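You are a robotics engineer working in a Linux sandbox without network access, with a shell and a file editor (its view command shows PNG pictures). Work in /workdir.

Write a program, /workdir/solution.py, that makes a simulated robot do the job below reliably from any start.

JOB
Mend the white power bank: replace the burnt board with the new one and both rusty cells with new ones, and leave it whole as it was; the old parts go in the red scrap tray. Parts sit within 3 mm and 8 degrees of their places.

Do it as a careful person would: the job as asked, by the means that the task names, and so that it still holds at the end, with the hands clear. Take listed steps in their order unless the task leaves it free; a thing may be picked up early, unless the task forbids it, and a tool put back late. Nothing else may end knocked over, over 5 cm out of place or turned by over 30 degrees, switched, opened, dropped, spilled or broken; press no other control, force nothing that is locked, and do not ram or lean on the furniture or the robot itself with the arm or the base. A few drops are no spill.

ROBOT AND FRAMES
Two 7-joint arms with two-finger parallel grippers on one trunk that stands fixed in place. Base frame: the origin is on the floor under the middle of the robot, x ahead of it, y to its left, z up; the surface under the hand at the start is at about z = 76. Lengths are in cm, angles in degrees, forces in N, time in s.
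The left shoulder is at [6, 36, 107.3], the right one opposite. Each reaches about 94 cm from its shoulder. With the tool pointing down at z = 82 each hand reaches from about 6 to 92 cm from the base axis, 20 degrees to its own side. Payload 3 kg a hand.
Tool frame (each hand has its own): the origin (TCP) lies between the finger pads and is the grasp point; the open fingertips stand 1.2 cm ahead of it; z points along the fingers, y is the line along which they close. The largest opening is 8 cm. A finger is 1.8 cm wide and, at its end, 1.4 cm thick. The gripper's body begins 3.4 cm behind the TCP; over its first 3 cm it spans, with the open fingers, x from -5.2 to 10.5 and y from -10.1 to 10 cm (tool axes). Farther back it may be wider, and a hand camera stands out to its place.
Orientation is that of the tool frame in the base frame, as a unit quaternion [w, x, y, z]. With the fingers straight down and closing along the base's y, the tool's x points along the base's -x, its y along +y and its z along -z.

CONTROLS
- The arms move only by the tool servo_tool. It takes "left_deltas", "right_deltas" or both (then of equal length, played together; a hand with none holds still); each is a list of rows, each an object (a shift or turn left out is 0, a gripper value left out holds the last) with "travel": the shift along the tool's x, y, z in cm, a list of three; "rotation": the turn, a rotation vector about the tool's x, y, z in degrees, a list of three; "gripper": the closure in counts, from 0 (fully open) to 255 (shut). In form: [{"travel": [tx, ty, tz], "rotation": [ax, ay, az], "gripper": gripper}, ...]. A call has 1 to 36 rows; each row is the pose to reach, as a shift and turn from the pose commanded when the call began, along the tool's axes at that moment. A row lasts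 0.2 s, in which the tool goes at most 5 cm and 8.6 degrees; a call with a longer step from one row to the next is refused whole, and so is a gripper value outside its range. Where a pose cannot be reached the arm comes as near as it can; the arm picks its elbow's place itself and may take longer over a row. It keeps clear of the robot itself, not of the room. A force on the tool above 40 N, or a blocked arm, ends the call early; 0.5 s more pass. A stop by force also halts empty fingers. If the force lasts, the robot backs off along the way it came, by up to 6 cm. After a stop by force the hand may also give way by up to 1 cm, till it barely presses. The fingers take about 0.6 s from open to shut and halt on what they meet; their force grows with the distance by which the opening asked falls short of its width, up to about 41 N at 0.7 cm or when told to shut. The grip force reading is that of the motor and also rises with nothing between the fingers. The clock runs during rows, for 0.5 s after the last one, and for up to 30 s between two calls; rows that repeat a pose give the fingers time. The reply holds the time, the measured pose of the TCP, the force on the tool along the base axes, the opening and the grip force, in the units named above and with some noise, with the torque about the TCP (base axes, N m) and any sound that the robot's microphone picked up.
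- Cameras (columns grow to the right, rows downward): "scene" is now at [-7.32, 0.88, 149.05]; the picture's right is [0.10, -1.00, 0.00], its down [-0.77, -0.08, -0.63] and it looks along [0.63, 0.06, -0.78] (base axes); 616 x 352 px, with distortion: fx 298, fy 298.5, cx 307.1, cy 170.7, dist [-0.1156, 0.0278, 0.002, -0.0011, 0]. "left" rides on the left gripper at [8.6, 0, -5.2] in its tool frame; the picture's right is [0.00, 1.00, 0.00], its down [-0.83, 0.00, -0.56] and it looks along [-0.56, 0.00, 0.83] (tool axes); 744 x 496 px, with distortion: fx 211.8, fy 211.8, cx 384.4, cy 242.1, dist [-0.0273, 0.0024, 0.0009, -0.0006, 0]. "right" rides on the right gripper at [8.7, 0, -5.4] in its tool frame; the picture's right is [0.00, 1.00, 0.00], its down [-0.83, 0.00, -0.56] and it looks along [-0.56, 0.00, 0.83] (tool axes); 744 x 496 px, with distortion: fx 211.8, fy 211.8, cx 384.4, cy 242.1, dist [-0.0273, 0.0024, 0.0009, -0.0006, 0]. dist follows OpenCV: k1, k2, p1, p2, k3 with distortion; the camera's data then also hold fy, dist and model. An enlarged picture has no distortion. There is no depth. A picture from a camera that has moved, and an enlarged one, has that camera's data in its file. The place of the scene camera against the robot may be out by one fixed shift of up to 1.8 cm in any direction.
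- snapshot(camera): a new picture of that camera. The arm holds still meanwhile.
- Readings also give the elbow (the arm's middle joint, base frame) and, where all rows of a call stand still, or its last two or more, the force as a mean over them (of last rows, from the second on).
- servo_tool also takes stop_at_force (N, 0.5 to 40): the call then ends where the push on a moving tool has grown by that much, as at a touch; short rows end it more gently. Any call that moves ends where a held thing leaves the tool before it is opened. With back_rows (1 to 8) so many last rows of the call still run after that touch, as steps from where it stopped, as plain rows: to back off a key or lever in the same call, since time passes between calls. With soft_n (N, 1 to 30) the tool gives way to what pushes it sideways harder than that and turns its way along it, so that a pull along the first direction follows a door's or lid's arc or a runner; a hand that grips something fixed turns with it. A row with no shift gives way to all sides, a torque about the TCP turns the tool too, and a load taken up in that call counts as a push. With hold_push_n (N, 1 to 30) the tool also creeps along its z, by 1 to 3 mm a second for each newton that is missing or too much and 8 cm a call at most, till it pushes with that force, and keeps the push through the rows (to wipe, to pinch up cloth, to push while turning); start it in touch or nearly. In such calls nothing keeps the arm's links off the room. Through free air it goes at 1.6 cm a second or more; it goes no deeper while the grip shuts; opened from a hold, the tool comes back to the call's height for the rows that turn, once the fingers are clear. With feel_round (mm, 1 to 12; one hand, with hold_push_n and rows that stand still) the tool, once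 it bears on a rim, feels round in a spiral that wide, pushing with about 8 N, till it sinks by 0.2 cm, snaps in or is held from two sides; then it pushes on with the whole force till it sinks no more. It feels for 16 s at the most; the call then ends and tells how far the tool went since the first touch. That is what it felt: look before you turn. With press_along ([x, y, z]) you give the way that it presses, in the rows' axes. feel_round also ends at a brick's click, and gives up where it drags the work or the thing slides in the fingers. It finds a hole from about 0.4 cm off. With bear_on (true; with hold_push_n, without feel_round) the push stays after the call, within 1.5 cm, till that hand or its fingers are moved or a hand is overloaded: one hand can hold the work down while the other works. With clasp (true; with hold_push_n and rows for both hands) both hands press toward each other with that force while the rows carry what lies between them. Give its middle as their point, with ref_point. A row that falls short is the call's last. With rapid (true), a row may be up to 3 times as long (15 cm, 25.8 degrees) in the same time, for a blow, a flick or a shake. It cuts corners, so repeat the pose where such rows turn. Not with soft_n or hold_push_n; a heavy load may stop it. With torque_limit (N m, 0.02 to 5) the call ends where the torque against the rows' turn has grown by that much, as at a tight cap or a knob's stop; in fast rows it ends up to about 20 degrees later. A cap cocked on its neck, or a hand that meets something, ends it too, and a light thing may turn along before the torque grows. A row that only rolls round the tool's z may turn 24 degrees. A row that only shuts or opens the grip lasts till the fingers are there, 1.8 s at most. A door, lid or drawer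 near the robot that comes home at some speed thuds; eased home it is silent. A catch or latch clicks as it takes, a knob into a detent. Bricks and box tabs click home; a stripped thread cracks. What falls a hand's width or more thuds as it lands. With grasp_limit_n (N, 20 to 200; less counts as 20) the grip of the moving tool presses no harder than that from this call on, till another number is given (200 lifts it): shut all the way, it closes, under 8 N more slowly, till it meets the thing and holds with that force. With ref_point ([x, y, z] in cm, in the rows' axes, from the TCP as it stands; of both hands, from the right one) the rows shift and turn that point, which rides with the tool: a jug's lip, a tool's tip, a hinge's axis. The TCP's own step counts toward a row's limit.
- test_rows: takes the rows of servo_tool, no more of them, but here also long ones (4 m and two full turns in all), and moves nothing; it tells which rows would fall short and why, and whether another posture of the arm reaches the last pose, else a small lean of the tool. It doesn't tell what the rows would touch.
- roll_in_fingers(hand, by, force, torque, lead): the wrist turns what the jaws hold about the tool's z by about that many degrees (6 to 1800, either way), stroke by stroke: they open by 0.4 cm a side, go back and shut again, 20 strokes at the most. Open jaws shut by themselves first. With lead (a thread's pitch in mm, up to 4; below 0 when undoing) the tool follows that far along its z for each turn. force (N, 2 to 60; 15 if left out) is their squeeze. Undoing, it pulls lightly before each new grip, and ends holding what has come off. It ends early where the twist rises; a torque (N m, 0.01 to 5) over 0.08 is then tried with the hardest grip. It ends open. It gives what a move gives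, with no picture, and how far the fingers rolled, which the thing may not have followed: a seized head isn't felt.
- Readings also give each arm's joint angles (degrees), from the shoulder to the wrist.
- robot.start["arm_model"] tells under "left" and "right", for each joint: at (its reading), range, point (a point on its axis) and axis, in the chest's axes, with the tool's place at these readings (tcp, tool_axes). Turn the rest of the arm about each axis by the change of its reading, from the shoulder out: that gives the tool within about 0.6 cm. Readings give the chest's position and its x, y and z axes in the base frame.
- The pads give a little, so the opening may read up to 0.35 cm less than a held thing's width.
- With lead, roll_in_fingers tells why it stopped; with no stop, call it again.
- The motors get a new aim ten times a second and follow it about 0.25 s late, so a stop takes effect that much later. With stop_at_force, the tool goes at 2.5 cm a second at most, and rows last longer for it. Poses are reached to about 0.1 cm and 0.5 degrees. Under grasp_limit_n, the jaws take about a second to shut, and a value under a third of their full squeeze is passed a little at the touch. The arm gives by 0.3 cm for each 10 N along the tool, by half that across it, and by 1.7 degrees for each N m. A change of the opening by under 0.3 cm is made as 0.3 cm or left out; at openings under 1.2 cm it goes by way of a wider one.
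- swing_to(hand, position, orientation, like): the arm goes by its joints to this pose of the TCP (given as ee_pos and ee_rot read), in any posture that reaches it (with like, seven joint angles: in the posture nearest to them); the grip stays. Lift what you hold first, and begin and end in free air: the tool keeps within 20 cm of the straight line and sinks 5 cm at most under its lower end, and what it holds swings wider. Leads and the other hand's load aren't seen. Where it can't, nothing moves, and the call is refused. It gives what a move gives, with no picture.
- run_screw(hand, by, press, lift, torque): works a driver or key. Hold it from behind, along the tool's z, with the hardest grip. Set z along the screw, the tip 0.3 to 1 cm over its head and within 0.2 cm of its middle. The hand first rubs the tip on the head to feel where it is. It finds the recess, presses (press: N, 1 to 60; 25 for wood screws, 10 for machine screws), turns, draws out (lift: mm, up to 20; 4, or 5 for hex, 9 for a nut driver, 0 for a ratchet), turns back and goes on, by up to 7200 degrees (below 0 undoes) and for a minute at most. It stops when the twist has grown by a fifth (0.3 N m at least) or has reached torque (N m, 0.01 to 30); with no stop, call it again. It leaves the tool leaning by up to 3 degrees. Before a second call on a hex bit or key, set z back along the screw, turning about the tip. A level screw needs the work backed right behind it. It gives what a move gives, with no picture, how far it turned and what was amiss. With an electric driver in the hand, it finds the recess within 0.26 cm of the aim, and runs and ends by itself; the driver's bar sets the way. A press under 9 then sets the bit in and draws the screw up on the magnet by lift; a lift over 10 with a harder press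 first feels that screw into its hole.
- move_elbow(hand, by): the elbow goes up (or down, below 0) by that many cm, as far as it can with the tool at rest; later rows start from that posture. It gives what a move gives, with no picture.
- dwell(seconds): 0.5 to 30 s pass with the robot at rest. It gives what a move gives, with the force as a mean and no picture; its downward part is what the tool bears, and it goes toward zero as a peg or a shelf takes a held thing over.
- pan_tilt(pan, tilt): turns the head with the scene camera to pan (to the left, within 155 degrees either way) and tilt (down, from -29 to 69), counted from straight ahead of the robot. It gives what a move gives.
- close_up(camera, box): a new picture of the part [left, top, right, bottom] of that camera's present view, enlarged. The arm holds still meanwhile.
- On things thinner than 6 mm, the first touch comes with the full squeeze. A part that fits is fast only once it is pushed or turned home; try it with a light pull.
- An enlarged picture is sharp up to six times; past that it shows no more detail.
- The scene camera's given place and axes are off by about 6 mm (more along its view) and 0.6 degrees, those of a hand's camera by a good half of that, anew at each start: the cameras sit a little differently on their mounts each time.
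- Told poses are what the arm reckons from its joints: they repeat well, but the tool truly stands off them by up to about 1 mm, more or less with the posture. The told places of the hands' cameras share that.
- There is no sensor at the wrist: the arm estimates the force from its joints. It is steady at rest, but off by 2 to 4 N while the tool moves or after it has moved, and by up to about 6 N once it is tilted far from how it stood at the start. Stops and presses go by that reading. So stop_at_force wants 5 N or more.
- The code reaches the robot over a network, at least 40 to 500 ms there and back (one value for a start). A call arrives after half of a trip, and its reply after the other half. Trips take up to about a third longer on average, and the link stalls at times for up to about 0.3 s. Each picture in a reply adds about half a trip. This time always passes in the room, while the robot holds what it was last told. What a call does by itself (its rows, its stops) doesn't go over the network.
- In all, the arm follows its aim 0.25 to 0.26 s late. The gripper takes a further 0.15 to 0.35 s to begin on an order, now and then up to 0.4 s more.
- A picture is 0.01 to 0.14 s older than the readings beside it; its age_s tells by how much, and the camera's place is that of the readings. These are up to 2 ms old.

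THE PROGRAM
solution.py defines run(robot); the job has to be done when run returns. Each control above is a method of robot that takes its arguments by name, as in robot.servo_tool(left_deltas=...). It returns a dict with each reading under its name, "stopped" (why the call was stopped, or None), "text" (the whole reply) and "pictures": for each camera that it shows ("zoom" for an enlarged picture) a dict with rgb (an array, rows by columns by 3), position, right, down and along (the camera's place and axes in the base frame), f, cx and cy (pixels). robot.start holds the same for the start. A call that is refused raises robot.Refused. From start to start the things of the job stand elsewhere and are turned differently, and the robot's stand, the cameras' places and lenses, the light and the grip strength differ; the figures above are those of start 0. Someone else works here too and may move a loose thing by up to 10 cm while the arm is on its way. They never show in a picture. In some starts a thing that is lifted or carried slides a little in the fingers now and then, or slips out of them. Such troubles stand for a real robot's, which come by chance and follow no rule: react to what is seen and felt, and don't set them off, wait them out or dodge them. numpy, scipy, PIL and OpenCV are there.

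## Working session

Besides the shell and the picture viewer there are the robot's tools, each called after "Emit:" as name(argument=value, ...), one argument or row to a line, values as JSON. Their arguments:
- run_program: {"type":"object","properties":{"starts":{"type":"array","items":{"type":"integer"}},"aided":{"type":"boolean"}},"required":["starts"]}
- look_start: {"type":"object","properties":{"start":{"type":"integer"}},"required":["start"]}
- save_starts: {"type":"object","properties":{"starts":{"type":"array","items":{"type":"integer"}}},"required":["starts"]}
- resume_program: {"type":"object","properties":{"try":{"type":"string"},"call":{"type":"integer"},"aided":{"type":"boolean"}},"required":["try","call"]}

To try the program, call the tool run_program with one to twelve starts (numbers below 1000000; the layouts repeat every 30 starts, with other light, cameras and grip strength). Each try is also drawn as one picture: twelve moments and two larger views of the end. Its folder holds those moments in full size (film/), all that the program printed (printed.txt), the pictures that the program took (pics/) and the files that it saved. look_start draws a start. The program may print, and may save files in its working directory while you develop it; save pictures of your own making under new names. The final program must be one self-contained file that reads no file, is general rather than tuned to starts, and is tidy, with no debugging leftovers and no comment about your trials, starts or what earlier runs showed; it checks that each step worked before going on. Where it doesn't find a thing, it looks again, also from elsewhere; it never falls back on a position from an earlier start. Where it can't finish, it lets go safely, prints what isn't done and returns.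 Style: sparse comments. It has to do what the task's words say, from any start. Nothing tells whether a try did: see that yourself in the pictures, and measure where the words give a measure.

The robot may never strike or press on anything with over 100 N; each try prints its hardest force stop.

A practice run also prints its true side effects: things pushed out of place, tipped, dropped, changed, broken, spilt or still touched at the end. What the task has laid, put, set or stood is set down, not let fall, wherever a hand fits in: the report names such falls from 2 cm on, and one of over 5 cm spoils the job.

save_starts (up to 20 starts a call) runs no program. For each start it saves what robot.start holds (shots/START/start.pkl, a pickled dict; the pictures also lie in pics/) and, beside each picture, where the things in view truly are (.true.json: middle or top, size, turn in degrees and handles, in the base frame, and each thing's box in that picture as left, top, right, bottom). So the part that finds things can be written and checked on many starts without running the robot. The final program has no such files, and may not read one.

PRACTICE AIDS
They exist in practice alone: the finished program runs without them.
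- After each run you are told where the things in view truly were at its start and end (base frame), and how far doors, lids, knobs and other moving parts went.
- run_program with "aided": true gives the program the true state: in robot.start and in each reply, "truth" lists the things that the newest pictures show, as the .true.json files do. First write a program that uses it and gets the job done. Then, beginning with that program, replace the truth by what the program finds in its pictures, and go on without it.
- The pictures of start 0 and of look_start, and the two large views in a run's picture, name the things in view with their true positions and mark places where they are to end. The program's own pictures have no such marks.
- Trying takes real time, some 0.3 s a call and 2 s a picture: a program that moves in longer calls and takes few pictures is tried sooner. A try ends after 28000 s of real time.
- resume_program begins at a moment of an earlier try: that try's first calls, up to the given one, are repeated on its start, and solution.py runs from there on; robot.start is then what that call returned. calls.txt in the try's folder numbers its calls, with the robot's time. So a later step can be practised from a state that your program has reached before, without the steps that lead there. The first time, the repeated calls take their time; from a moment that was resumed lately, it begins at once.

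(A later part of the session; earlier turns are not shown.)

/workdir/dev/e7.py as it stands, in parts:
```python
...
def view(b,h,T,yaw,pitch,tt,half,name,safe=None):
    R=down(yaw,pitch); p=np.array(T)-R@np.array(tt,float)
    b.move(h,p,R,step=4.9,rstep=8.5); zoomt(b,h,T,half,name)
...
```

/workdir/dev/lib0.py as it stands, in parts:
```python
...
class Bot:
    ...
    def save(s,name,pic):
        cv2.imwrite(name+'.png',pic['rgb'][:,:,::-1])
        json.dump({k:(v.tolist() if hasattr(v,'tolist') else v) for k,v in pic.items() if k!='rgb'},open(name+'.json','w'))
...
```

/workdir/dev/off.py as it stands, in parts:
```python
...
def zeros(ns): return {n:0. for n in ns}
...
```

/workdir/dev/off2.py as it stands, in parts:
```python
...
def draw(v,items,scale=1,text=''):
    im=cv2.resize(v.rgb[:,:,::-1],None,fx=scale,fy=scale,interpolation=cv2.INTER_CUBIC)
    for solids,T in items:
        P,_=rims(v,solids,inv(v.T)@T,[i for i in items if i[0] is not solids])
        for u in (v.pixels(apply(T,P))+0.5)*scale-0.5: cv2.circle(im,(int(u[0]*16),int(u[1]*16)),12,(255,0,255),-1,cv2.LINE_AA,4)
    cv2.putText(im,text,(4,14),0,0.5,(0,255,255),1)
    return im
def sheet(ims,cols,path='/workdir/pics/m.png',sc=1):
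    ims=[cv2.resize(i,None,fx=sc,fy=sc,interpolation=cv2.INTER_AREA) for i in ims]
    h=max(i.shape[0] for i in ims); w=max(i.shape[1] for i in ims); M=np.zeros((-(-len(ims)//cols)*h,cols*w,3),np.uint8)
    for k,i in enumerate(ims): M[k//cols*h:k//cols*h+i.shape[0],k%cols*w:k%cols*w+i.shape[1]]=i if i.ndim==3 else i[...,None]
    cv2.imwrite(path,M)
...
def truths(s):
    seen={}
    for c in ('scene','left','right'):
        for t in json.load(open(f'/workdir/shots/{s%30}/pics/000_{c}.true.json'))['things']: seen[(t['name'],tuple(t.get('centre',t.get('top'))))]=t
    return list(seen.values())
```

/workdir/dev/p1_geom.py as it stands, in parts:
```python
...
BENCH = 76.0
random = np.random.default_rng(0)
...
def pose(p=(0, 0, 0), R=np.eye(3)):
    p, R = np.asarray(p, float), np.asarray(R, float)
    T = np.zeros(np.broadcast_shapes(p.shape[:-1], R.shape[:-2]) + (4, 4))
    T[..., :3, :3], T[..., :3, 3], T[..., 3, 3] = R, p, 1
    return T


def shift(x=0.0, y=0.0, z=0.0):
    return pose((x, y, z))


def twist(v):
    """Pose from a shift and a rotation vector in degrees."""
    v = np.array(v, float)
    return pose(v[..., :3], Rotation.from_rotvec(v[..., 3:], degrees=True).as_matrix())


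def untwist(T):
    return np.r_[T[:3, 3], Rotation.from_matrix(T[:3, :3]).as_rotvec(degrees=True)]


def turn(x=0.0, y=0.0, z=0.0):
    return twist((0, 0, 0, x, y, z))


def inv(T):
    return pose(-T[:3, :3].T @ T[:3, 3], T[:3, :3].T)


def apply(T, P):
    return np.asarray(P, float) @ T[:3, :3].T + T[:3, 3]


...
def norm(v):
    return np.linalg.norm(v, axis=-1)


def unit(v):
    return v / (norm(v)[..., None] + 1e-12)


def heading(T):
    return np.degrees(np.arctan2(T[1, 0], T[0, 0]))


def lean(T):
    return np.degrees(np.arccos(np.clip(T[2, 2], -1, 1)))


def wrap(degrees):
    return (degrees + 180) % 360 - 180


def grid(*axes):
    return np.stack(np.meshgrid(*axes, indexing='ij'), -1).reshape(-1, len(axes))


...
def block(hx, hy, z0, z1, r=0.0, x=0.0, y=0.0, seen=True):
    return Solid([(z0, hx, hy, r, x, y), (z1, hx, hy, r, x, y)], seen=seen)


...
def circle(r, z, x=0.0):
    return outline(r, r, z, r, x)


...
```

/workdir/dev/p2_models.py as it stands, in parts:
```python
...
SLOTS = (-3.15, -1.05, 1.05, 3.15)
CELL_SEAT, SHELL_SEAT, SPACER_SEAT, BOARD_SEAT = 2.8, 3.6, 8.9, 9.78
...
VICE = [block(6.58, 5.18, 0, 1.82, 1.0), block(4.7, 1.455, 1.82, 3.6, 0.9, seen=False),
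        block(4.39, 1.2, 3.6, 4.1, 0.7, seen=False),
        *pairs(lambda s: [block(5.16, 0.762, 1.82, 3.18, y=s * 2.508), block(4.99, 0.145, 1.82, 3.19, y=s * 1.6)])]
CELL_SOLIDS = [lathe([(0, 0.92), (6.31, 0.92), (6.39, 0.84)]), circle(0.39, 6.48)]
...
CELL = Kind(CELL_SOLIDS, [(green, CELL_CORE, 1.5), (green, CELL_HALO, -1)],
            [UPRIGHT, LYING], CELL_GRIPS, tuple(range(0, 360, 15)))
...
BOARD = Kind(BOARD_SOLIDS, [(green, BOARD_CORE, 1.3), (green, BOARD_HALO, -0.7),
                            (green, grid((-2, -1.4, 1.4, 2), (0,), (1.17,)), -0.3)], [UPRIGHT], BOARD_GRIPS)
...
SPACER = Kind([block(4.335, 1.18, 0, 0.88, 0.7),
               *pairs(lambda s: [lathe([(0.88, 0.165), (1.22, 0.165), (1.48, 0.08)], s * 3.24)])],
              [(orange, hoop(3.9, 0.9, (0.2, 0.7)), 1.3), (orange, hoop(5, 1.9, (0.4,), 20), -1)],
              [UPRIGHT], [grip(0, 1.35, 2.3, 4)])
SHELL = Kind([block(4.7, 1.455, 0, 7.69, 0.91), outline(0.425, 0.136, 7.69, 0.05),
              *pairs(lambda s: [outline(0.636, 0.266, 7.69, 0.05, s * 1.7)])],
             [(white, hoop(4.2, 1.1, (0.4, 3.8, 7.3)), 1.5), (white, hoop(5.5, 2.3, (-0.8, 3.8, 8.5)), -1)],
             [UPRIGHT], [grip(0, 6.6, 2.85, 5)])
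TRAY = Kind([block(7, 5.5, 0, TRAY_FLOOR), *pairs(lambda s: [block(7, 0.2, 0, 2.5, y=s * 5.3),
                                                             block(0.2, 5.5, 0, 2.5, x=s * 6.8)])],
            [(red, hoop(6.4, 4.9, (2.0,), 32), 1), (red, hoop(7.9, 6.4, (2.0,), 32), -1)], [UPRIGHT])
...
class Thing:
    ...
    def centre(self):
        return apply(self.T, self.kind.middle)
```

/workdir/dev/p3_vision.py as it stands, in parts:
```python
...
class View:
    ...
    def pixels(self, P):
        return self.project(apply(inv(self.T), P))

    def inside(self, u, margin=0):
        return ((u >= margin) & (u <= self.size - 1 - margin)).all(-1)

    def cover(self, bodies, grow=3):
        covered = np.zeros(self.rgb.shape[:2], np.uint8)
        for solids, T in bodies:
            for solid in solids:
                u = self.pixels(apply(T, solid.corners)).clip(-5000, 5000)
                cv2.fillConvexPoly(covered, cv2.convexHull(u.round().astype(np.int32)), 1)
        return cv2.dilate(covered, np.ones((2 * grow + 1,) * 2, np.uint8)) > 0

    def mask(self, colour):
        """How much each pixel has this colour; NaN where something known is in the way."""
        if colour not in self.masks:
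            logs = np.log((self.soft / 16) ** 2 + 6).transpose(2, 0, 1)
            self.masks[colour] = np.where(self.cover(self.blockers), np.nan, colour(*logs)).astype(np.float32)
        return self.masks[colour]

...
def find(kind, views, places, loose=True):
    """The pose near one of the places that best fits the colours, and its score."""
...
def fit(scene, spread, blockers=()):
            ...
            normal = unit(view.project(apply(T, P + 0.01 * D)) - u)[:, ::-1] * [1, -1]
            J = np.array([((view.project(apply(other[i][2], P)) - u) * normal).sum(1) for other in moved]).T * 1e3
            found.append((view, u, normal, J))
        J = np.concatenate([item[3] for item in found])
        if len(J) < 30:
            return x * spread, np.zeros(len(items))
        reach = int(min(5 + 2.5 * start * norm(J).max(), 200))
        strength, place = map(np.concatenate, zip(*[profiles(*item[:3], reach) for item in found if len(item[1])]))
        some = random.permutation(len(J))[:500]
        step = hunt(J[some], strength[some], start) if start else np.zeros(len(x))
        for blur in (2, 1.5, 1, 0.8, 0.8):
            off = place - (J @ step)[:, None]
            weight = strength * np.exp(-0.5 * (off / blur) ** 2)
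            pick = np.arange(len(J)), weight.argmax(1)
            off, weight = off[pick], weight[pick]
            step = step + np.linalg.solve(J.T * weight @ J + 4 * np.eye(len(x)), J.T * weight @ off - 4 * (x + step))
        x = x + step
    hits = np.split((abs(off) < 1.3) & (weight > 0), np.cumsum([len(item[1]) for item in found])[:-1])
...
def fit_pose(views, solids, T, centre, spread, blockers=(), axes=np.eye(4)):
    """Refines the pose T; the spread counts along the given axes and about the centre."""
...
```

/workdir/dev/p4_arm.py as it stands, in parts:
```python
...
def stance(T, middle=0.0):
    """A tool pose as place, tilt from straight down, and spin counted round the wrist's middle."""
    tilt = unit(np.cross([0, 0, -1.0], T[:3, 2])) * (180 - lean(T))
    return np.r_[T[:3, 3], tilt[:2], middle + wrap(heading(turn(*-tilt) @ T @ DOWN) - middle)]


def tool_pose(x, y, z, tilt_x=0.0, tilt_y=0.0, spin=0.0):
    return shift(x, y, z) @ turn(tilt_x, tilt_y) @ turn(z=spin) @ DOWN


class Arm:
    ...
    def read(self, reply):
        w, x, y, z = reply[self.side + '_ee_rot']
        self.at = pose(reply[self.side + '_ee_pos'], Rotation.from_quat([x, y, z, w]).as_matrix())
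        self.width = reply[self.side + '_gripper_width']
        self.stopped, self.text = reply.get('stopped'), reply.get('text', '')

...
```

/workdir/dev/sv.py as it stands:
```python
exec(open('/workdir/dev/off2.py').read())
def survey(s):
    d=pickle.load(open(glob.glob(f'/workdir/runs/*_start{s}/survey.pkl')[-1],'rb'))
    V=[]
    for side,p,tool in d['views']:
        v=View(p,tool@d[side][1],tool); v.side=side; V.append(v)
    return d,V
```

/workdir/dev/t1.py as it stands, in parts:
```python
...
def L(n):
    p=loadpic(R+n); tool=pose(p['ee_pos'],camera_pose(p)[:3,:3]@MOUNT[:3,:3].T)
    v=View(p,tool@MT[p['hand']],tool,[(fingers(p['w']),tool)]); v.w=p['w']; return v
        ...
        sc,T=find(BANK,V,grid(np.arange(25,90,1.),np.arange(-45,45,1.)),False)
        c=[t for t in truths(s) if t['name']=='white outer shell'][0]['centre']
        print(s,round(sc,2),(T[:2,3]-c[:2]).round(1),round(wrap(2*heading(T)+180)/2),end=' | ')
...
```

View /workdir/pics/m.png

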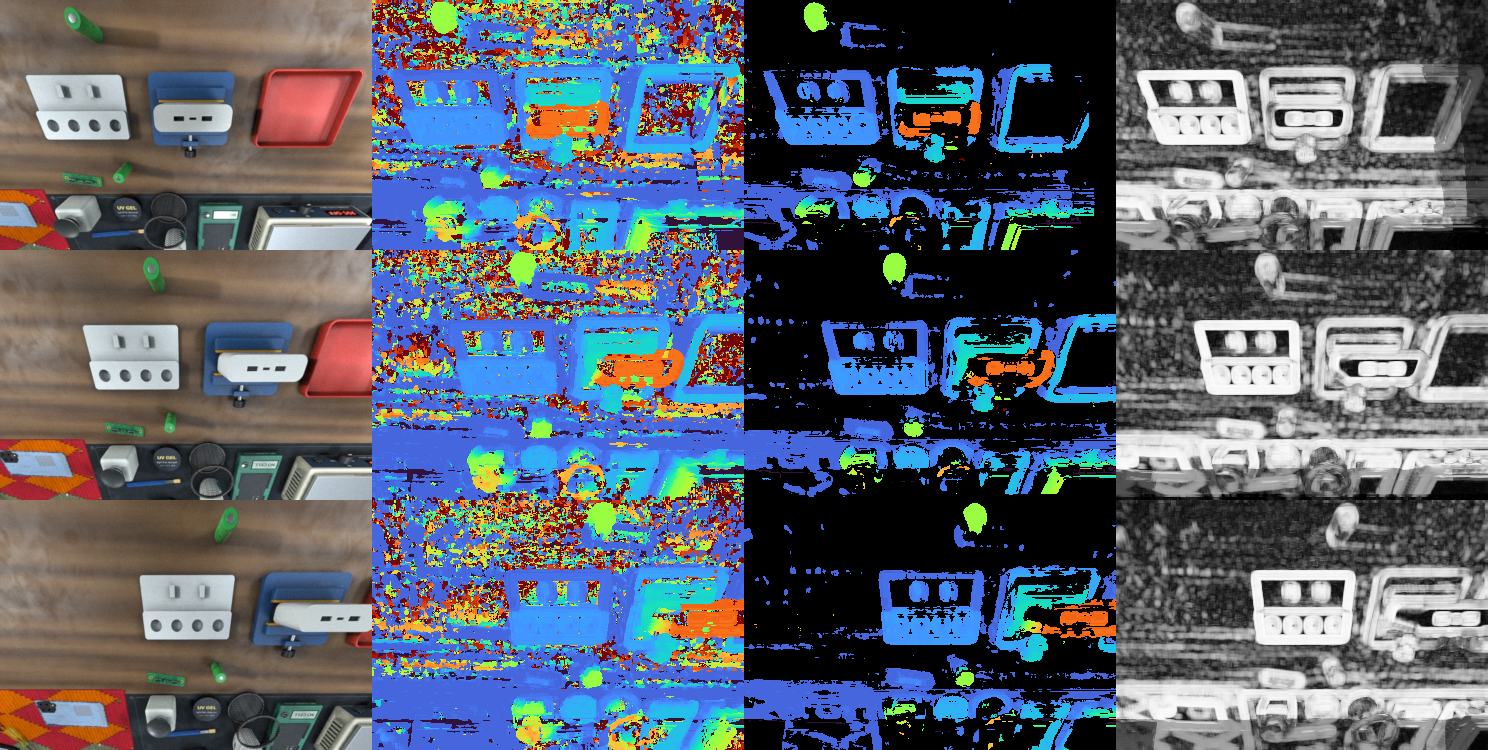

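```bash
cd /workdir && cat > /tmp/st.py <<'E'
exec(open('/workdir/dev/sv.py').read())
s=int(sys.argv[1]); d,V=survey(s)
B=d['B']; STEP=0.25
corner=B[:2,3]-[26,40]; shape=(int(60/STEP),int(80/STEP))
def level(view,image,z):
    K=np.array([[view.f,0,view.centre[0]],[0,view.f,view.centre[1]],[0,0,1]])
    H=K@inv(view.T)[:3]@np.array([[0,STEP,corner[0]],[STEP,0,corner[1]],[0,0,z],[0,0,1]])
    return cv2.warpPerspective(image,H,shape[::-1],flags=cv2.INTER_LINEAR|cv2.WARP_INVERSE_MAP,borderValue=(np.nan,)*4)
t=time.time()
grey={v:cv2.GaussianBlur(v.soft.mean(2),(0,0),0.9) for v in V}
heights=BENCH+np.arange(0,24,0.25); S=[]
for z in heights:
    total=np.zeros(shape+(2,),np.float32); count=np.zeros(shape,np.float32)
    for v in V:
        im=level(v,grey[v],z)
        gx,gy=cv2.Sobel(im,-1,1,0,scale=1/8),cv2.Sobel(im,-1,0,1,scale=1/8)
        m=cv2.magnitude(gx,gy)+2.5
        ok=np.isfinite(m); count+=ok
        total[...,0]+=np.where(ok,gx/m,0); total[...,1]+=np.where(ok,gy/m,0)
    S.append(norm(total)/(count+1.5))
S=np.array(S); print(time.time()-t)
np.save('/tmp/S.npy',S)
def show(S,thr):
    S=ndimage.uniform_filter(S,(1,2,2))
    peak=(S>thr)&(S>=ndimage.maximum_filter(S,(9,1,1)))&(S>0.8*ndimage.maximum_filter(S,(13,7,7)))
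    H=(peak*(heights[:,None,None]-BENCH+1)).max(0)
    return cv2.applyColorMap((H*15).clip(0,255).astype(np.uint8),cv2.COLORMAP_TURBO)
o=np.nanmedian([level(v,v.rgb.astype(np.float32),BENCH) for v in V],0)
sheet([np.nan_to_num(o)[:,:,::-1].astype(np.uint8),show(S,0.3),show(S,0.38),show(S,0.46)],2,sc=2)
E
python /tmp/st.py 10 2>&1 | grep -v Warn
```

```text
  o=np.nanmedian([level(v,v.rgb.astype(np.float32),BENCH) for v in V],0)
5.607231140136719
```

View /workdir/pics/m.png

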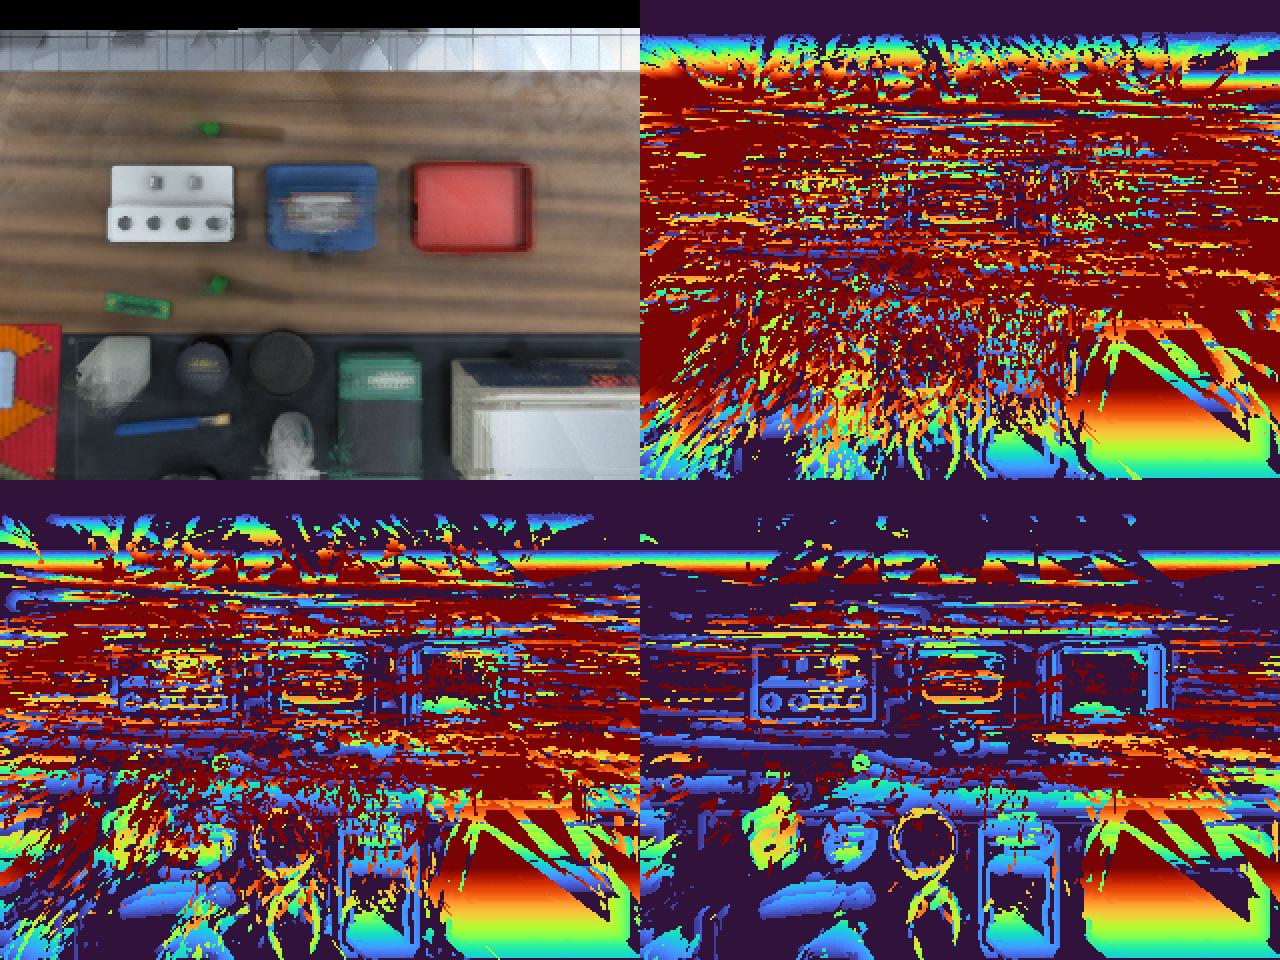

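```bash
cd /workdir && cat > /tmp/st.py <<'E'
exec(open('/workdir/dev/sv.py').read())
s=int(sys.argv[1]); d,V=survey(s)
if len(sys.argv)>2: V=[V[int(i)] for i in sys.argv[2].split(',')]
B=d['B']; STEP=0.25
corner=B[:2,3]-[26,40]; shape=(int(60/STEP),int(80/STEP))
def homog(view,z):
    K=np.array([[view.f,0,view.centre[0]],[0,view.f,view.centre[1]],[0,0,1]])
    return K@inv(view.T)[:3]@np.array([[0,STEP,corner[0]],[STEP,0,corner[1]],[0,0,z],[0,0,1]])
def level(view,image,z):
    return cv2.warpPerspective(image,homog(view,z),shape[::-1],flags=cv2.INTER_LINEAR|cv2.WARP_INVERSE_MAP,borderValue=(np.nan,)*4)
t=time.time()
grey={v:cv2.GaussianBlur(v.soft.mean(2),(0,0),0.9) for v in V}
heights=BENCH+np.arange(-0.5,24,0.25); S=[]
for z in heights:
    total=np.zeros(shape+(2,),np.float32); count=np.zeros(shape,np.float32)
    for v in V:
        im=level(v,grey[v],z)
        gx,gy=cv2.Sobel(im,-1,1,0,scale=1/8),cv2.Sobel(im,-1,0,1,scale=1/8)
        m=cv2.magnitude(gx,gy)+2.5
        ok=np.isfinite(m); count+=ok
        total[...,0]+=np.where(ok,gx/m,0); total[...,1]+=np.where(ok,gy/m,0)
    S.append(cv2.blur(norm(total)/(count+1.5),(3,3)))
S=np.array(S); print(time.time()-t)
idx=np.argwhere(S>0.25); val=S[tuple(idx.T)]
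P=np.c_[corner+idx[:,1:]*STEP,heights[idx[:,0]]]
wins=np.zeros(len(P)); seen=np.zeros(len(P))
for v in V:
    u=v.pixels(P); ok=v.inside(u); c=(u[ok]/2).astype(int)
    best=np.zeros(v.size//2+1,np.float32); np.maximum.at(best,tuple(c.T),val[ok])
    best=cv2.dilate(best,np.ones((2,2)))
    wins[ok]+=val[ok]>0.95*best[tuple(c.T)]; seen+=ok
print(time.time()-t,len(P))
def show(keep):
    H=np.zeros(shape); np.maximum.at(H,tuple(idx[keep,1:].T),P[keep,2]-BENCH+1)
    return cv2.applyColorMap((H*15).clip(0,255).astype(np.uint8),cv2.COLORMAP_TURBO)
sheet([show((wins/(seen+2)>a)&(val>b)) for a,b in ((0.3,0.3),(0.45,0.3),(0.6,0.3),(0.4,0.4))],2,sc=2)
E
python /tmp/st.py 10 2>&1 | grep -v Warn
```

```text
7.708861827850342
21.137601852416992 2003809
```

View /workdir/pics/m.png

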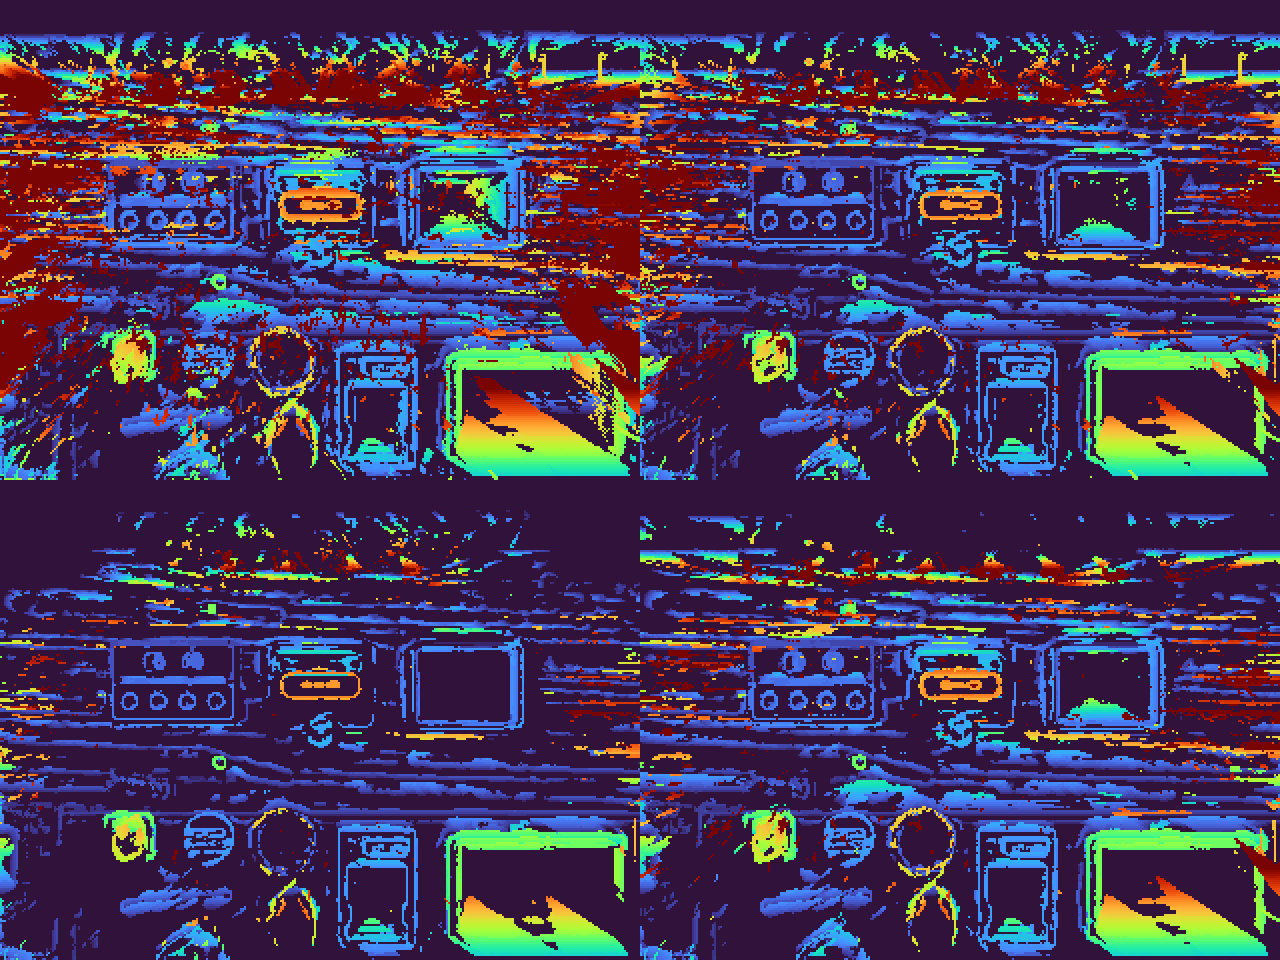

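```bash
cd /workdir && cat > /tmp/f.py <<'E'
exec(open('/workdir/dev/sv.py').read())
for s in map(int,sys.argv[1:]):
    d,V=survey(s); B=d['B']
    if len(V)>12: V=V[:8:2]+V[5:8:2]+V[11:19:2]+V[16:19:2]
    if s==16: V=V[:4]
    t=time.time()
    places=grid(np.arange(-24,24,.5),np.arange(-40,40,.5))+B[:2,3]
    tr=[x for x in truths(s) if x['name'] in('green cell','new board','red scrap tray')]
    out=[]
    for name,kind in (('tray',TRAY),('cell',CELL),('cell',CELL),('board',BOARD),('x',CELL),('y',BOARD)):
        sc,T=find(kind,V,places,kind is not TRAY)
        if T is None: out.append(f'{name} none'); continue
        c=apply(T,kind.middle); e=min(tr,key=lambda x:norm(c-x['centre']))
        out.append(f"{name} {sc:.2f} {e['name'][-5:]} {(c-e['centre']).round(1)} l{lean(T):.0f}/{e['tilt']}"+(f" h{wrap(2*(heading(T)-e['yaw']))/2:.0f}" if kind is not CELL else ''))
        if name not in 'xy':
          for v in V:
            m=v.cover([(kind.solids,T)],4)
            v.mask(green)[m]=np.nan
    print(s,round(time.time()-t),' | '.join(out))
E
python /tmp/f.py 7 10 16 18 19 24 29
```

```text
7 11 tray 0.96  tray [-0.3 -0.5  0. ] l0/0 h1 | cell 1.21  cell [ 0.1 -0.1  0. ] l1/0 | cell 1.20  cell [-0.2  0.1  0.3] l1/0 | board 1.28 board [-0.1  0.1  0. ] l1/0 h2 | x 0.73  cell [ 8.5  8.1 -2.3] l90/0 | y 0.57  cell [ 8.5 10.6 -1.5] l17/0 h36
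10 9 tray 0.99  tray [-0.4 -0.4  0. ] l0/0 h-0 | cell 1.26  cell [-0.1 -0.2  0.1] l4/0 | cell 1.23  cell [-0.  -0.1  0. ] l1/0 | board 1.21 board [-0.2  0.   0. ] l1/0 h0 | x 0.50  cell [ 8.8 18.  -1.8] l95/0 | y 0.38  cell [12.1 15.9 -1.5] l1/0 h-16
16 3 tray 0.93  tray [ 0.5 -0.4  0. ] l0/0 h1 | cell 1.31  cell [ 0.1 -0.9  0.2] l11/0 | cell 1.16  cell [0.  0.  0.3] l1/0 | board 1.22 board [ 0.1 -0.1 -0.2] l16/25 h-1 | x 0.77  cell [ 7.3 -0.3 -1.7] l101/0 | y 0.61  cell [ 8.4  0.4 -1.8] l3/0 h16
18 8 tray 0.96  tray [-0.3 -0.4  0. ] l0/0 h1 | cell 1.21  cell [ 0.3 -0.1  0. ] l90/90 | cell 1.26  cell [ 0.1 -0.1  0.1] l3/0 | board 1.19 board [-0.1  0.2  0. ] l0/0 h0 | x 0.63  tray [ 18.8 -13.   -0. ] l93/0 | y 0.46  tray [ 19.6 -12.2  -0.2] l15/0 h-1
19 7 tray 1.00  tray [-0.3 -0.5  0. ] l0/0 h-1 | cell 1.27  cell [-0.1 -0.1 -0. ] l1/0 | cell 1.20  cell [-0.2 -0.   0.2] l0/0 | board 1.16 board [-0.  -0.   0.1] l2/0 h3 | x 0.42  cell [ 6.1  9.4 -1.8] l98/0 | y 0.35  cell [ 6.3 11.8 -1.5] l22/0 h32
24 6 tray 0.95  tray [-0.4 -0.4  0. ] l0/0 h1 | cell 1.28  cell [-0.1 -0.1  0.1] l91/90 | cell 1.22  cell [-0.1  0.1  0. ] l1/0 | board 1.12 board [ 0.2 -0.2 -0.4] l25/23 h-2 | x 0.77  tray [ 19.  -13.1  -0.2] l90/0 | y 0.61  cell [13.6 22.2 -1.9] l5/0 h22
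29 6 tray 0.97  tray [-0.1 -0.5  0. ] l0/0 h2 | cell 1.24  cell [ 0.1 -0.1  0.5] l87/90 | cell 1.21  cell [-0.2  0.2  0.1] l0/0 | board 1.29 board [-0.1  0.  -0. ] l0/0 h1 | x 0.67  tray [ 18.8 -13.2   0. ] l95/0 | y 0.53  tray [ 19.1 -10.7   0.3] l20/0 h6
```

```bash
cd /workdir && cat > /tmp/r.py <<'E'
exec(open('/workdir/dev/off2.py').read())
st=pickle.load(open('shots/0/start.pkl','rb'))
m=st['arm_model']['left']
print({k:(v if k!='joints' else '') for k,v in m.items()} if isinstance(m,dict) else '')
for j in (m['joints'] if 'joints' in m else m): print(j)
print([k for k in st.keys()])
def span(T,sign):
    s=np.array([6,36*sign,107.3]); w=apply(T,(0,0,-21)); d=w-s; z=T[:3,2]
    return norm(d-8.8*unit(d-z*(d@z)))
for s in range(30):
    tr=truths(s); row=[]
    for t in tr:
        if t['name'] in('green cell','new board','white outer shell','red scrap tray'):
            c=t['centre']; z=96 if 'shell' in t['name'] else 90
            row.append(t['name'].split()[-1][0]+'%d/%d'%tuple(span(tool_pose(c[0],c[1],z),g) for g in (1,-1)))
    print(s,' '.join(sorted(row)),end=' | ' if s%2==0 else '\n')
E
python /tmp/r.py
```

```text
{'at': [4.15, 1.68, -1.04, 119.22, 0.06, 59.09, 3.07], 'range': [[-164.0, 164.0], [-99.0, 99.0], [-164.0, 164.0], [6.0, 174.0], [-164.0, 164.0], [-33.0, 179.0], [-209.0, 119.0]], 'point': [[6.0, 36.0, 0.0], [6.0, 36.0, 0.0], [6.92, 35.93, 31.59], [15.16, 35.48, 31.34], [52.29, 33.47, 18.7], [52.29, 33.47, 18.7], [61.08, 32.99, 8.01]], 'axis': [[0.0, 0.0, -1.0], [0.0724, 0.9974, 0.0], [-0.0292, 0.0021, -0.9996], [0.0544, 0.9985, 0.0005], [-0.8568, 0.0464, 0.5135], [0.0539, 0.9986, -0.0003], [-0.0001, 0.0003, 1.0]], 'slides': [False, False, False, False, False, False, False], 'tcp': [61.08, 32.99, -1.99], 'tool_axes': [[-1.0, 0.0003, -0.0001],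 [0.0003, 1.0, -0.0003], [0.0001, -0.0003, -1.0]]}
at
range
point
axis
slides
tcp
tool_axes
['stopped', 'text', 't', 'left_ee_pos', 'left_ee_rot', 'left_force', 'left_wrist_torque', 'left_gripper_width', 'left_finger_force', 'left_joint angles', 'left_elbow', 'right_ee_pos', 'right_ee_rot', 'right_force', 'right_wrist_torque', 'right_gripper_width', 'right_finger_force', 'right_joint angles', 'right_elbow', 'chest position', 'chest axes', 'head pan, tilt', 'pictures', 'arm_model']
0 b70/51 c40/46 c49/36 s49/56 t41/69 | 1 b62/32 c54/26 c63/51 s45/52 t36/66
2 b49/39 c58/32 c69/38 s55/50 t44/61 | 3 b52/29 c58/57 c61/54 s48/49 t38/62
4 b72/52 c43/50 c63/69 s56/57 t47/68 | 5 b59/44 c56/31 c71/51 s52/53 t43/65
6 b73/58 c54/38 c66/67 s59/54 t49/65 | 7 b51/54 c68/71 c73/62 s58/64 t51/75
8 b64/25 c43/39 c52/31 s54/43 t42/54 | 9 b48/31 c56/56 c60/53 s45/52 t36/66
10 b72/49 c50/33 c63/50 s48/49 t38/62 | 11 b47/40 c56/33 c78/48 s52/53 t43/65
12 b59/44 c65/52 c68/50 s49/56 t41/69 | 13 b56/35 c46/38 c60/61 s55/50 t44/61
14 b55/39 c48/49 c71/60 s56/57 t47/68 | 15 b61/31 c60/68 c65/53 s52/53 t43/65
16 b61/49 c44/49 c64/72 s53/60 t46/72 | 17 b70/35 c55/34 c62/29 s58/48 t47/58
18 b62/53 c46/32 c51/34 s42/56 t35/70 | 19 b65/36 c71/63 c73/47 s59/54 t49/65
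20 b50/33 c68/36 c68/47 s48/49 t38/62 | 21 b48/48 c54/42 c60/69 s51/63 t45/76
22 b64/36 c56/44 c82/56 s59/54 t49/65 | 23 b72/47 c45/50 c47/45 s56/57 t47/68
24 b66/26 c54/24 c70/45 s51/46 t40/58 | 25 b43/41 c58/36 c61/63 s47/59 t40/73
26 b77/45 c47/37 c63/46 s55/50 t44/61 | 27 b75/38 c60/40 c82/54 s62/52 t51/61
28 b74/48 c46/32 c51/31 s54/43 t42/54 | 29 b48/46 c51/52 c69/61 s51/63 t45/76
```

```bash
cd /workdir && ls runs/012_start0/*.png | xargs -n1 basename | sed 's/.png//' | tr '\n' ' '; cat > /tmp/b.py <<'E'
__name__='x'
exec(open('/workdir/dev/t1.py').read())
B=shift(55,6,76)@turn(z=-90)
names=sorted(os.path.basename(f)[:-4] for f in glob.glob(R+'base*.png'))[:6]
base=[block(4.7, 1.455, 1.82, 3.6, 0.9), block(4.39, 1.2, 3.6, 4.1, 0.7)]+[circle(0.95,4.1,x) for x in SLOTS]
ims=[]
for n in names:
    v=L(n); print(n,v.tool[:3,3],stance(v.tool)[3:],v.f)
    ims.append(draw(v,[(VICE[:1]+VICE[3:]+base,B)],1,n))
sheet(ims,2)
E
python /tmp/b.py
```

```text
base0 base1 base2 base3 base4 board0 board1 board2 board3 board4 ce0 ce1 ce2 cells0 cells1 cells2 cells3 cells4 film fing_left_1.2 fing_left_4 fing_left_8 fing_right_1.2 fing_right_4 fing_right_8 held_board held_rusty0 held_rusty1 held_shell held_spacer nb0 nb1 nb2 pshell0 pshell1 pspacer0 pspacer1 shellL0 shellL1 shellL2 shellL3 shellL4 shellL5 shellR0 shellR1 shellR2 shellR3 shellR4 shellR5 spacer0 spacer1 spacer2 spacer3 spacer4 tray0 tray1 base0 [54.95 -0.94 90.49] [  0.111  -0.04  -89.934] 768.0
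base1 [54.91  6.01 90.46] [ -0.177  -0.339 -45.007] 780.2
base2 [54.01  6.08 90.54] [ 0.022 -0.176  0.129] 781.0
base3 [62.92  6.07 90.48] [-0.008 -0.173  0.097] 762.4
base4 [54.92  5.05 90.43] [ -0.131  -0.298 -89.817] 779.2
```

View /workdir/pics/m.png

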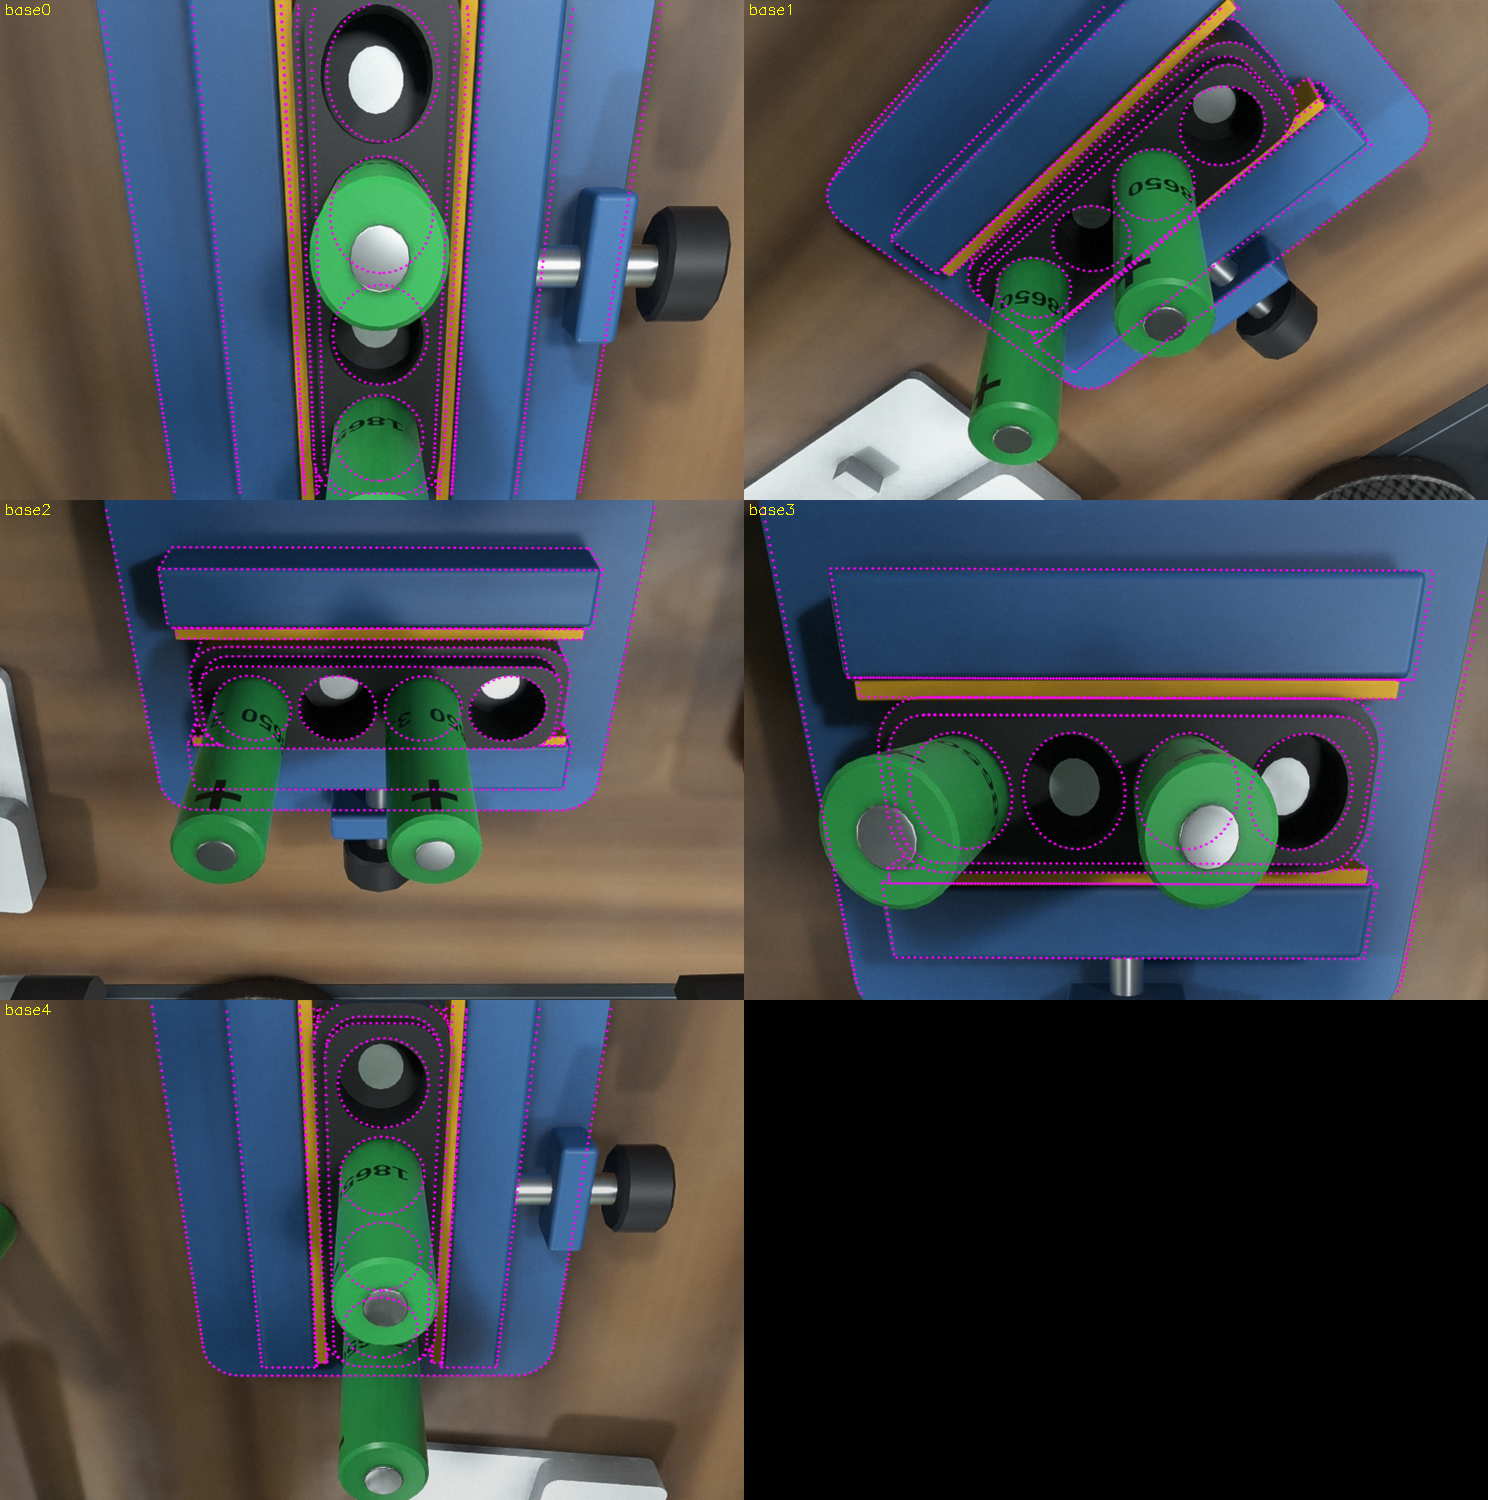

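```bash
cd /workdir && cat > /tmp/b.py <<'E'
__name__='x'
exec(open('/workdir/dev/t1.py').read())
B=shift(55,6,76)@turn(z=-90)
cell=lambda x:(CELL_SOLIDS,B@shift(x,0,CELL_SEAT))
def trial(names,solids,T,c,spread,blockers=(),axes=None,n=6):
    V=[L(k) for k in names]; E=[]; t=time.time(); axes=T if axes is None else axes
    for k in range(n):
        F=pose(c,axes[:3,:3]); T0=F@twist(random.normal(size=6)*spread)@inv(F)@T
        T1,sh=fit_pose(V,solids,T0,c,spread,blockers,axes)
        E.append(np.r_[untwist(inv(F)@T1@inv(T)@F),sh])
    E=np.array(E); print(','.join(names).ljust(22),np.median(E,0).round(2),'sd',E.std(0).round(2)[:6],'%.1fs'%((time.time()-t)/n))
sp=np.array([.15,.15,.06,.15,.15,.4])
for k in range(5): trial([f'base{k}'],VICE,B,apply(B,(0,0,4)),sp,[cell(-1.05),cell(3.15)])
for k in range(3): trial([f'shellL{k}'],VICE,B,apply(B,(0,0,4)),sp,[(SHELL.solids,B@shift(0,0,SHELL_SEAT))])
sp=np.array([.3,.3,.2,1,1,2])
S=B@shift(0,0,SHELL_SEAT)
for k in range(3): trial([f'shellL{k}'],SHELL.solids,S,apply(S,(0,0,7)),sp,[(VICE,B)])
S=B@shift(0,0,BOARD_SEAT)
for k in range(5): trial([f'board{k}'],BOARD.solids,S,apply(S,(0,0,.5)),sp)
S=B@shift(0,0,SPACER_SEAT)
for k in range(5): trial([f'spacer{k}'],SPACER.solids,S,apply(S,(0,0,.9)),sp)
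for k in range(5): trial([f'cells{k}'],CELL.solids,cell(-3.15)[1],apply(cell(-3.15)[1],(0,0,5.7)),sp*[1,1,1,1,1,0],[cell(x) for x in SLOTS[1:]])
E
python /tmp/b.py
```

```text
base0                  [-0.1  -0.09 -0.03 -0.03 -0.06  0.24  0.89] sd [0.06 0.   0.   0.05 0.05 0.  ] 0.4s
base1                  [ 0.02 -0.03 -0.02  0.01  0.06  0.23  0.93] sd [0.01 0.   0.   0.06 0.09 0.03] 0.3s
base2                  [ 0.02  0.01 -0.    0.11  0.03  0.24  0.88] sd [0.01 0.   0.   0.08 0.08 0.04] 0.3s
base3                  [ 0.08  0.02 -0.04  0.08  0.04  0.25  0.89] sd [0.01 0.   0.   0.17 0.1  0.01] 0.2s
base4                  [ 0.01 -0.02 -0.02  0.07 -0.1   0.24  0.88] sd [0.01 0.   0.   0.03 0.11 0.01] 0.2s
shellL0                [ 0.1   0.04 -0.03  0.01  0.02  0.26  0.89] sd [0.01 0.   0.01 0.03 0.15 0.03] 0.2s
shellL1                [ 0.01 -0.02 -0.05  0.15 -0.08  0.21  0.97] sd [0.01 0.   0.01 0.17 0.11 0.04] 0.2s
shellL2                [ 0.09 -0.01 -0.07  0.03 -0.    0.18  0.92] sd [0.11 0.   0.01 0.05 0.15 0.01] 0.3s
shellL0                [ 0.09  0.04 -0.01 -0.   -0.03  0.29  0.97] sd [0.   0.   0.   0.03 0.01 0.01] 0.2s
shellL1                [ 0.01 -0.02 -0.05 -0.03 -0.    0.26  1.  ] sd [0.   0.   0.   0.01 0.01 0.01] 0.1s
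shellL2                [ 0.09 -0.01 -0.05  0.05 -0.08  0.2   0.98] sd [0.   0.   0.   0.01 0.12 0.01] 0.1s
board0                 [ 0.06 -0.05 -0.04  0.1   0.16  0.23  0.84] sd [0.12 0.   0.01 0.18 0.19 0.01] 0.2s
board1                 [ 0.    0.   -0.01  0.38  0.02  0.22  0.78] sd [0.02 0.03 0.05 0.45 0.78 0.49] 0.2s
board2                 [ 0.02 -0.04 -0.04  0.37  0.18  0.37  0.84] sd [0.   0.   0.   0.09 0.17 0.14] 0.2s
board3                 [ 0.08 -0.02  0.03 -0.15  0.09  0.28  0.76] sd [0.   0.   0.   0.52 0.07 0.  ] 0.2s
board4                 [ 0.04 -0.   -0.07 -0.95 -0.17  0.29  0.8 ] sd [0.01 0.01 0.02 0.77 0.53 0.01] 0.1s
spacer0                [ 0.05  0.12 -0.08  0.69 -0.22  0.24  0.96] sd [0.06 0.02 0.19 0.41 0.6  0.03] 0.1s
spacer1                [-0.    0.06 -0.02 -0.32  0.15  0.27  0.91] sd [0.   0.   0.01 0.16 0.07 0.04] 0.1s
spacer2                [ 0.    0.04 -0.04 -0.07  0.05  0.23  0.91] sd [0.01 0.   0.01 0.1  0.24 0.19] 0.1s
spacer3                [-0.05 -0.02  0.01  1.   -0.49  0.2   0.92] sd [0.01 0.   0.   0.24 0.38 0.03] 0.1s
spacer4                [ 0.04  0.16 -0.05  0.19 -0.09  0.23  0.94] sd [0.   0.   0.01 0.42 0.07 0.01] 0.1s
cells0                 [ 0.05 -0.04 -0.01 -0.31  0.08 -0.    0.97] sd [0.01 0.01 0.01 0.84 0.72 0.  ] 0.1s
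cells1                 [ 0.01 -0.03  0.03 -0.28  0.12  0.    0.84] sd [0.01 0.01 0.02 0.09 0.07 0.  ] 0.1s
cells2                 [ 0.03 -0.   -0.01  0.77  0.21  0.    0.88] sd [0.01 0.04 0.05 0.54 0.15 0.  ] 0.1s
cells3                 [ 0.08 -0.05 -0.05  0.06 -0.4  -0.    0.85] sd [0.01 0.01 0.02 0.32 0.47 0.  ] 0.1s
cells4                 [ 0.13 -0.01  0.01 -0.01  0.39  0.    0.82] sd [0.01 0.   0.02 0.1  0.37 0.01] 0.1s
```

```bash
cd /workdir && python - <<'E'
p='dev/p3_vision.py'; s=open(p).read()
s=s.replace("""        some = random.permutation(len(J))[:500]
""","""        telling = (J @ np.linalg.inv(J.T @ J + 50 * np.eye(len(x))) * J).sum(1)
        some = random.choice(len(J), 600, p=telling / telling.sum())
""")
open(p,'w').write(s)
E
sed -i 's/n=6/n=12/' /tmp/b.py; python /tmp/b.py | awk 'NR==1||NR==6||NR==8||(NR>=12&&NR<=24)'
```

```text
base0                  [-0.06 -0.09 -0.03  0.    0.01  0.25  0.89] sd [0.08 0.   0.   0.04 0.17 0.01] 0.3s
shellL0                [ 0.1   0.04 -0.03 -0.01 -0.03  0.27  0.88] sd [0.01 0.   0.   0.07 0.12 0.03] 0.2s
shellL2                [ 0.09 -0.01 -0.06  0.01 -0.03  0.19  0.92] sd [0.01 0.   0.01 0.07 0.19 0.01] 0.2s
board0                 [ 0.06 -0.05 -0.04  0.1   0.09  0.23  0.82] sd [0.   0.   0.01 0.48 0.37 0.  ] 0.3s
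board1                 [ 0.01  0.01 -0.02  0.64  0.07  0.25  0.78] sd [0.   0.   0.01 0.17 0.06 0.03] 0.3s
board2                 [ 0.02 -0.04 -0.04  0.36  0.18  0.39  0.84] sd [0.   0.   0.01 0.19 0.11 0.09] 0.3s
board3                 [ 0.08 -0.02  0.03 -0.12  0.07  0.28  0.76] sd [0.15 0.01 0.07 0.51 0.12 0.  ] 0.4s
board4                 [ 0.04 -0.01 -0.07  0.05 -0.18  0.28  0.8 ] sd [0.   0.01 0.01 1.01 0.07 0.01] 0.3s
spacer0                [ 0.05  0.12 -0.08  0.44 -0.39  0.22  0.9 ] sd [0.16 0.02 0.16 1.02 0.56 0.02] 0.3s
spacer1                [ 0.    0.06 -0.03 -0.16  0.04  0.2   0.91] sd [0.   0.01 0.01 0.2  0.16 0.09] 0.2s
spacer2                [-0.01  0.03 -0.03 -0.15 -0.17  0.06  0.9 ] sd [0.01 0.   0.   0.08 0.33 0.28] 0.2s
spacer3                [-0.04 -0.02  0.01  1.04 -0.42  0.2   0.92] sd [0.01 0.   0.   0.31 0.25 0.02] 0.2s
spacer4                [ 0.04  0.16 -0.05 -0.09 -0.13  0.23  0.94] sd [0.   0.   0.01 0.41 0.1  0.01] 0.2s
cells0                 [ 0.05 -0.04 -0.02 -0.18 -0.13 -0.    0.97] sd [0.01 0.01 0.02 1.44 0.69 0.01] 0.2s
cells1                 [ 0.01 -0.03  0.03 -0.21  0.11  0.    0.83] sd [0.03 0.06 0.07 1.55 0.58 0.01] 0.2s
cells2                 [ 0.04 -0.02 -0.    0.35  0.09  0.    0.85] sd [0.01 0.04 0.04 0.71 0.2  0.  ] 0.2s
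```

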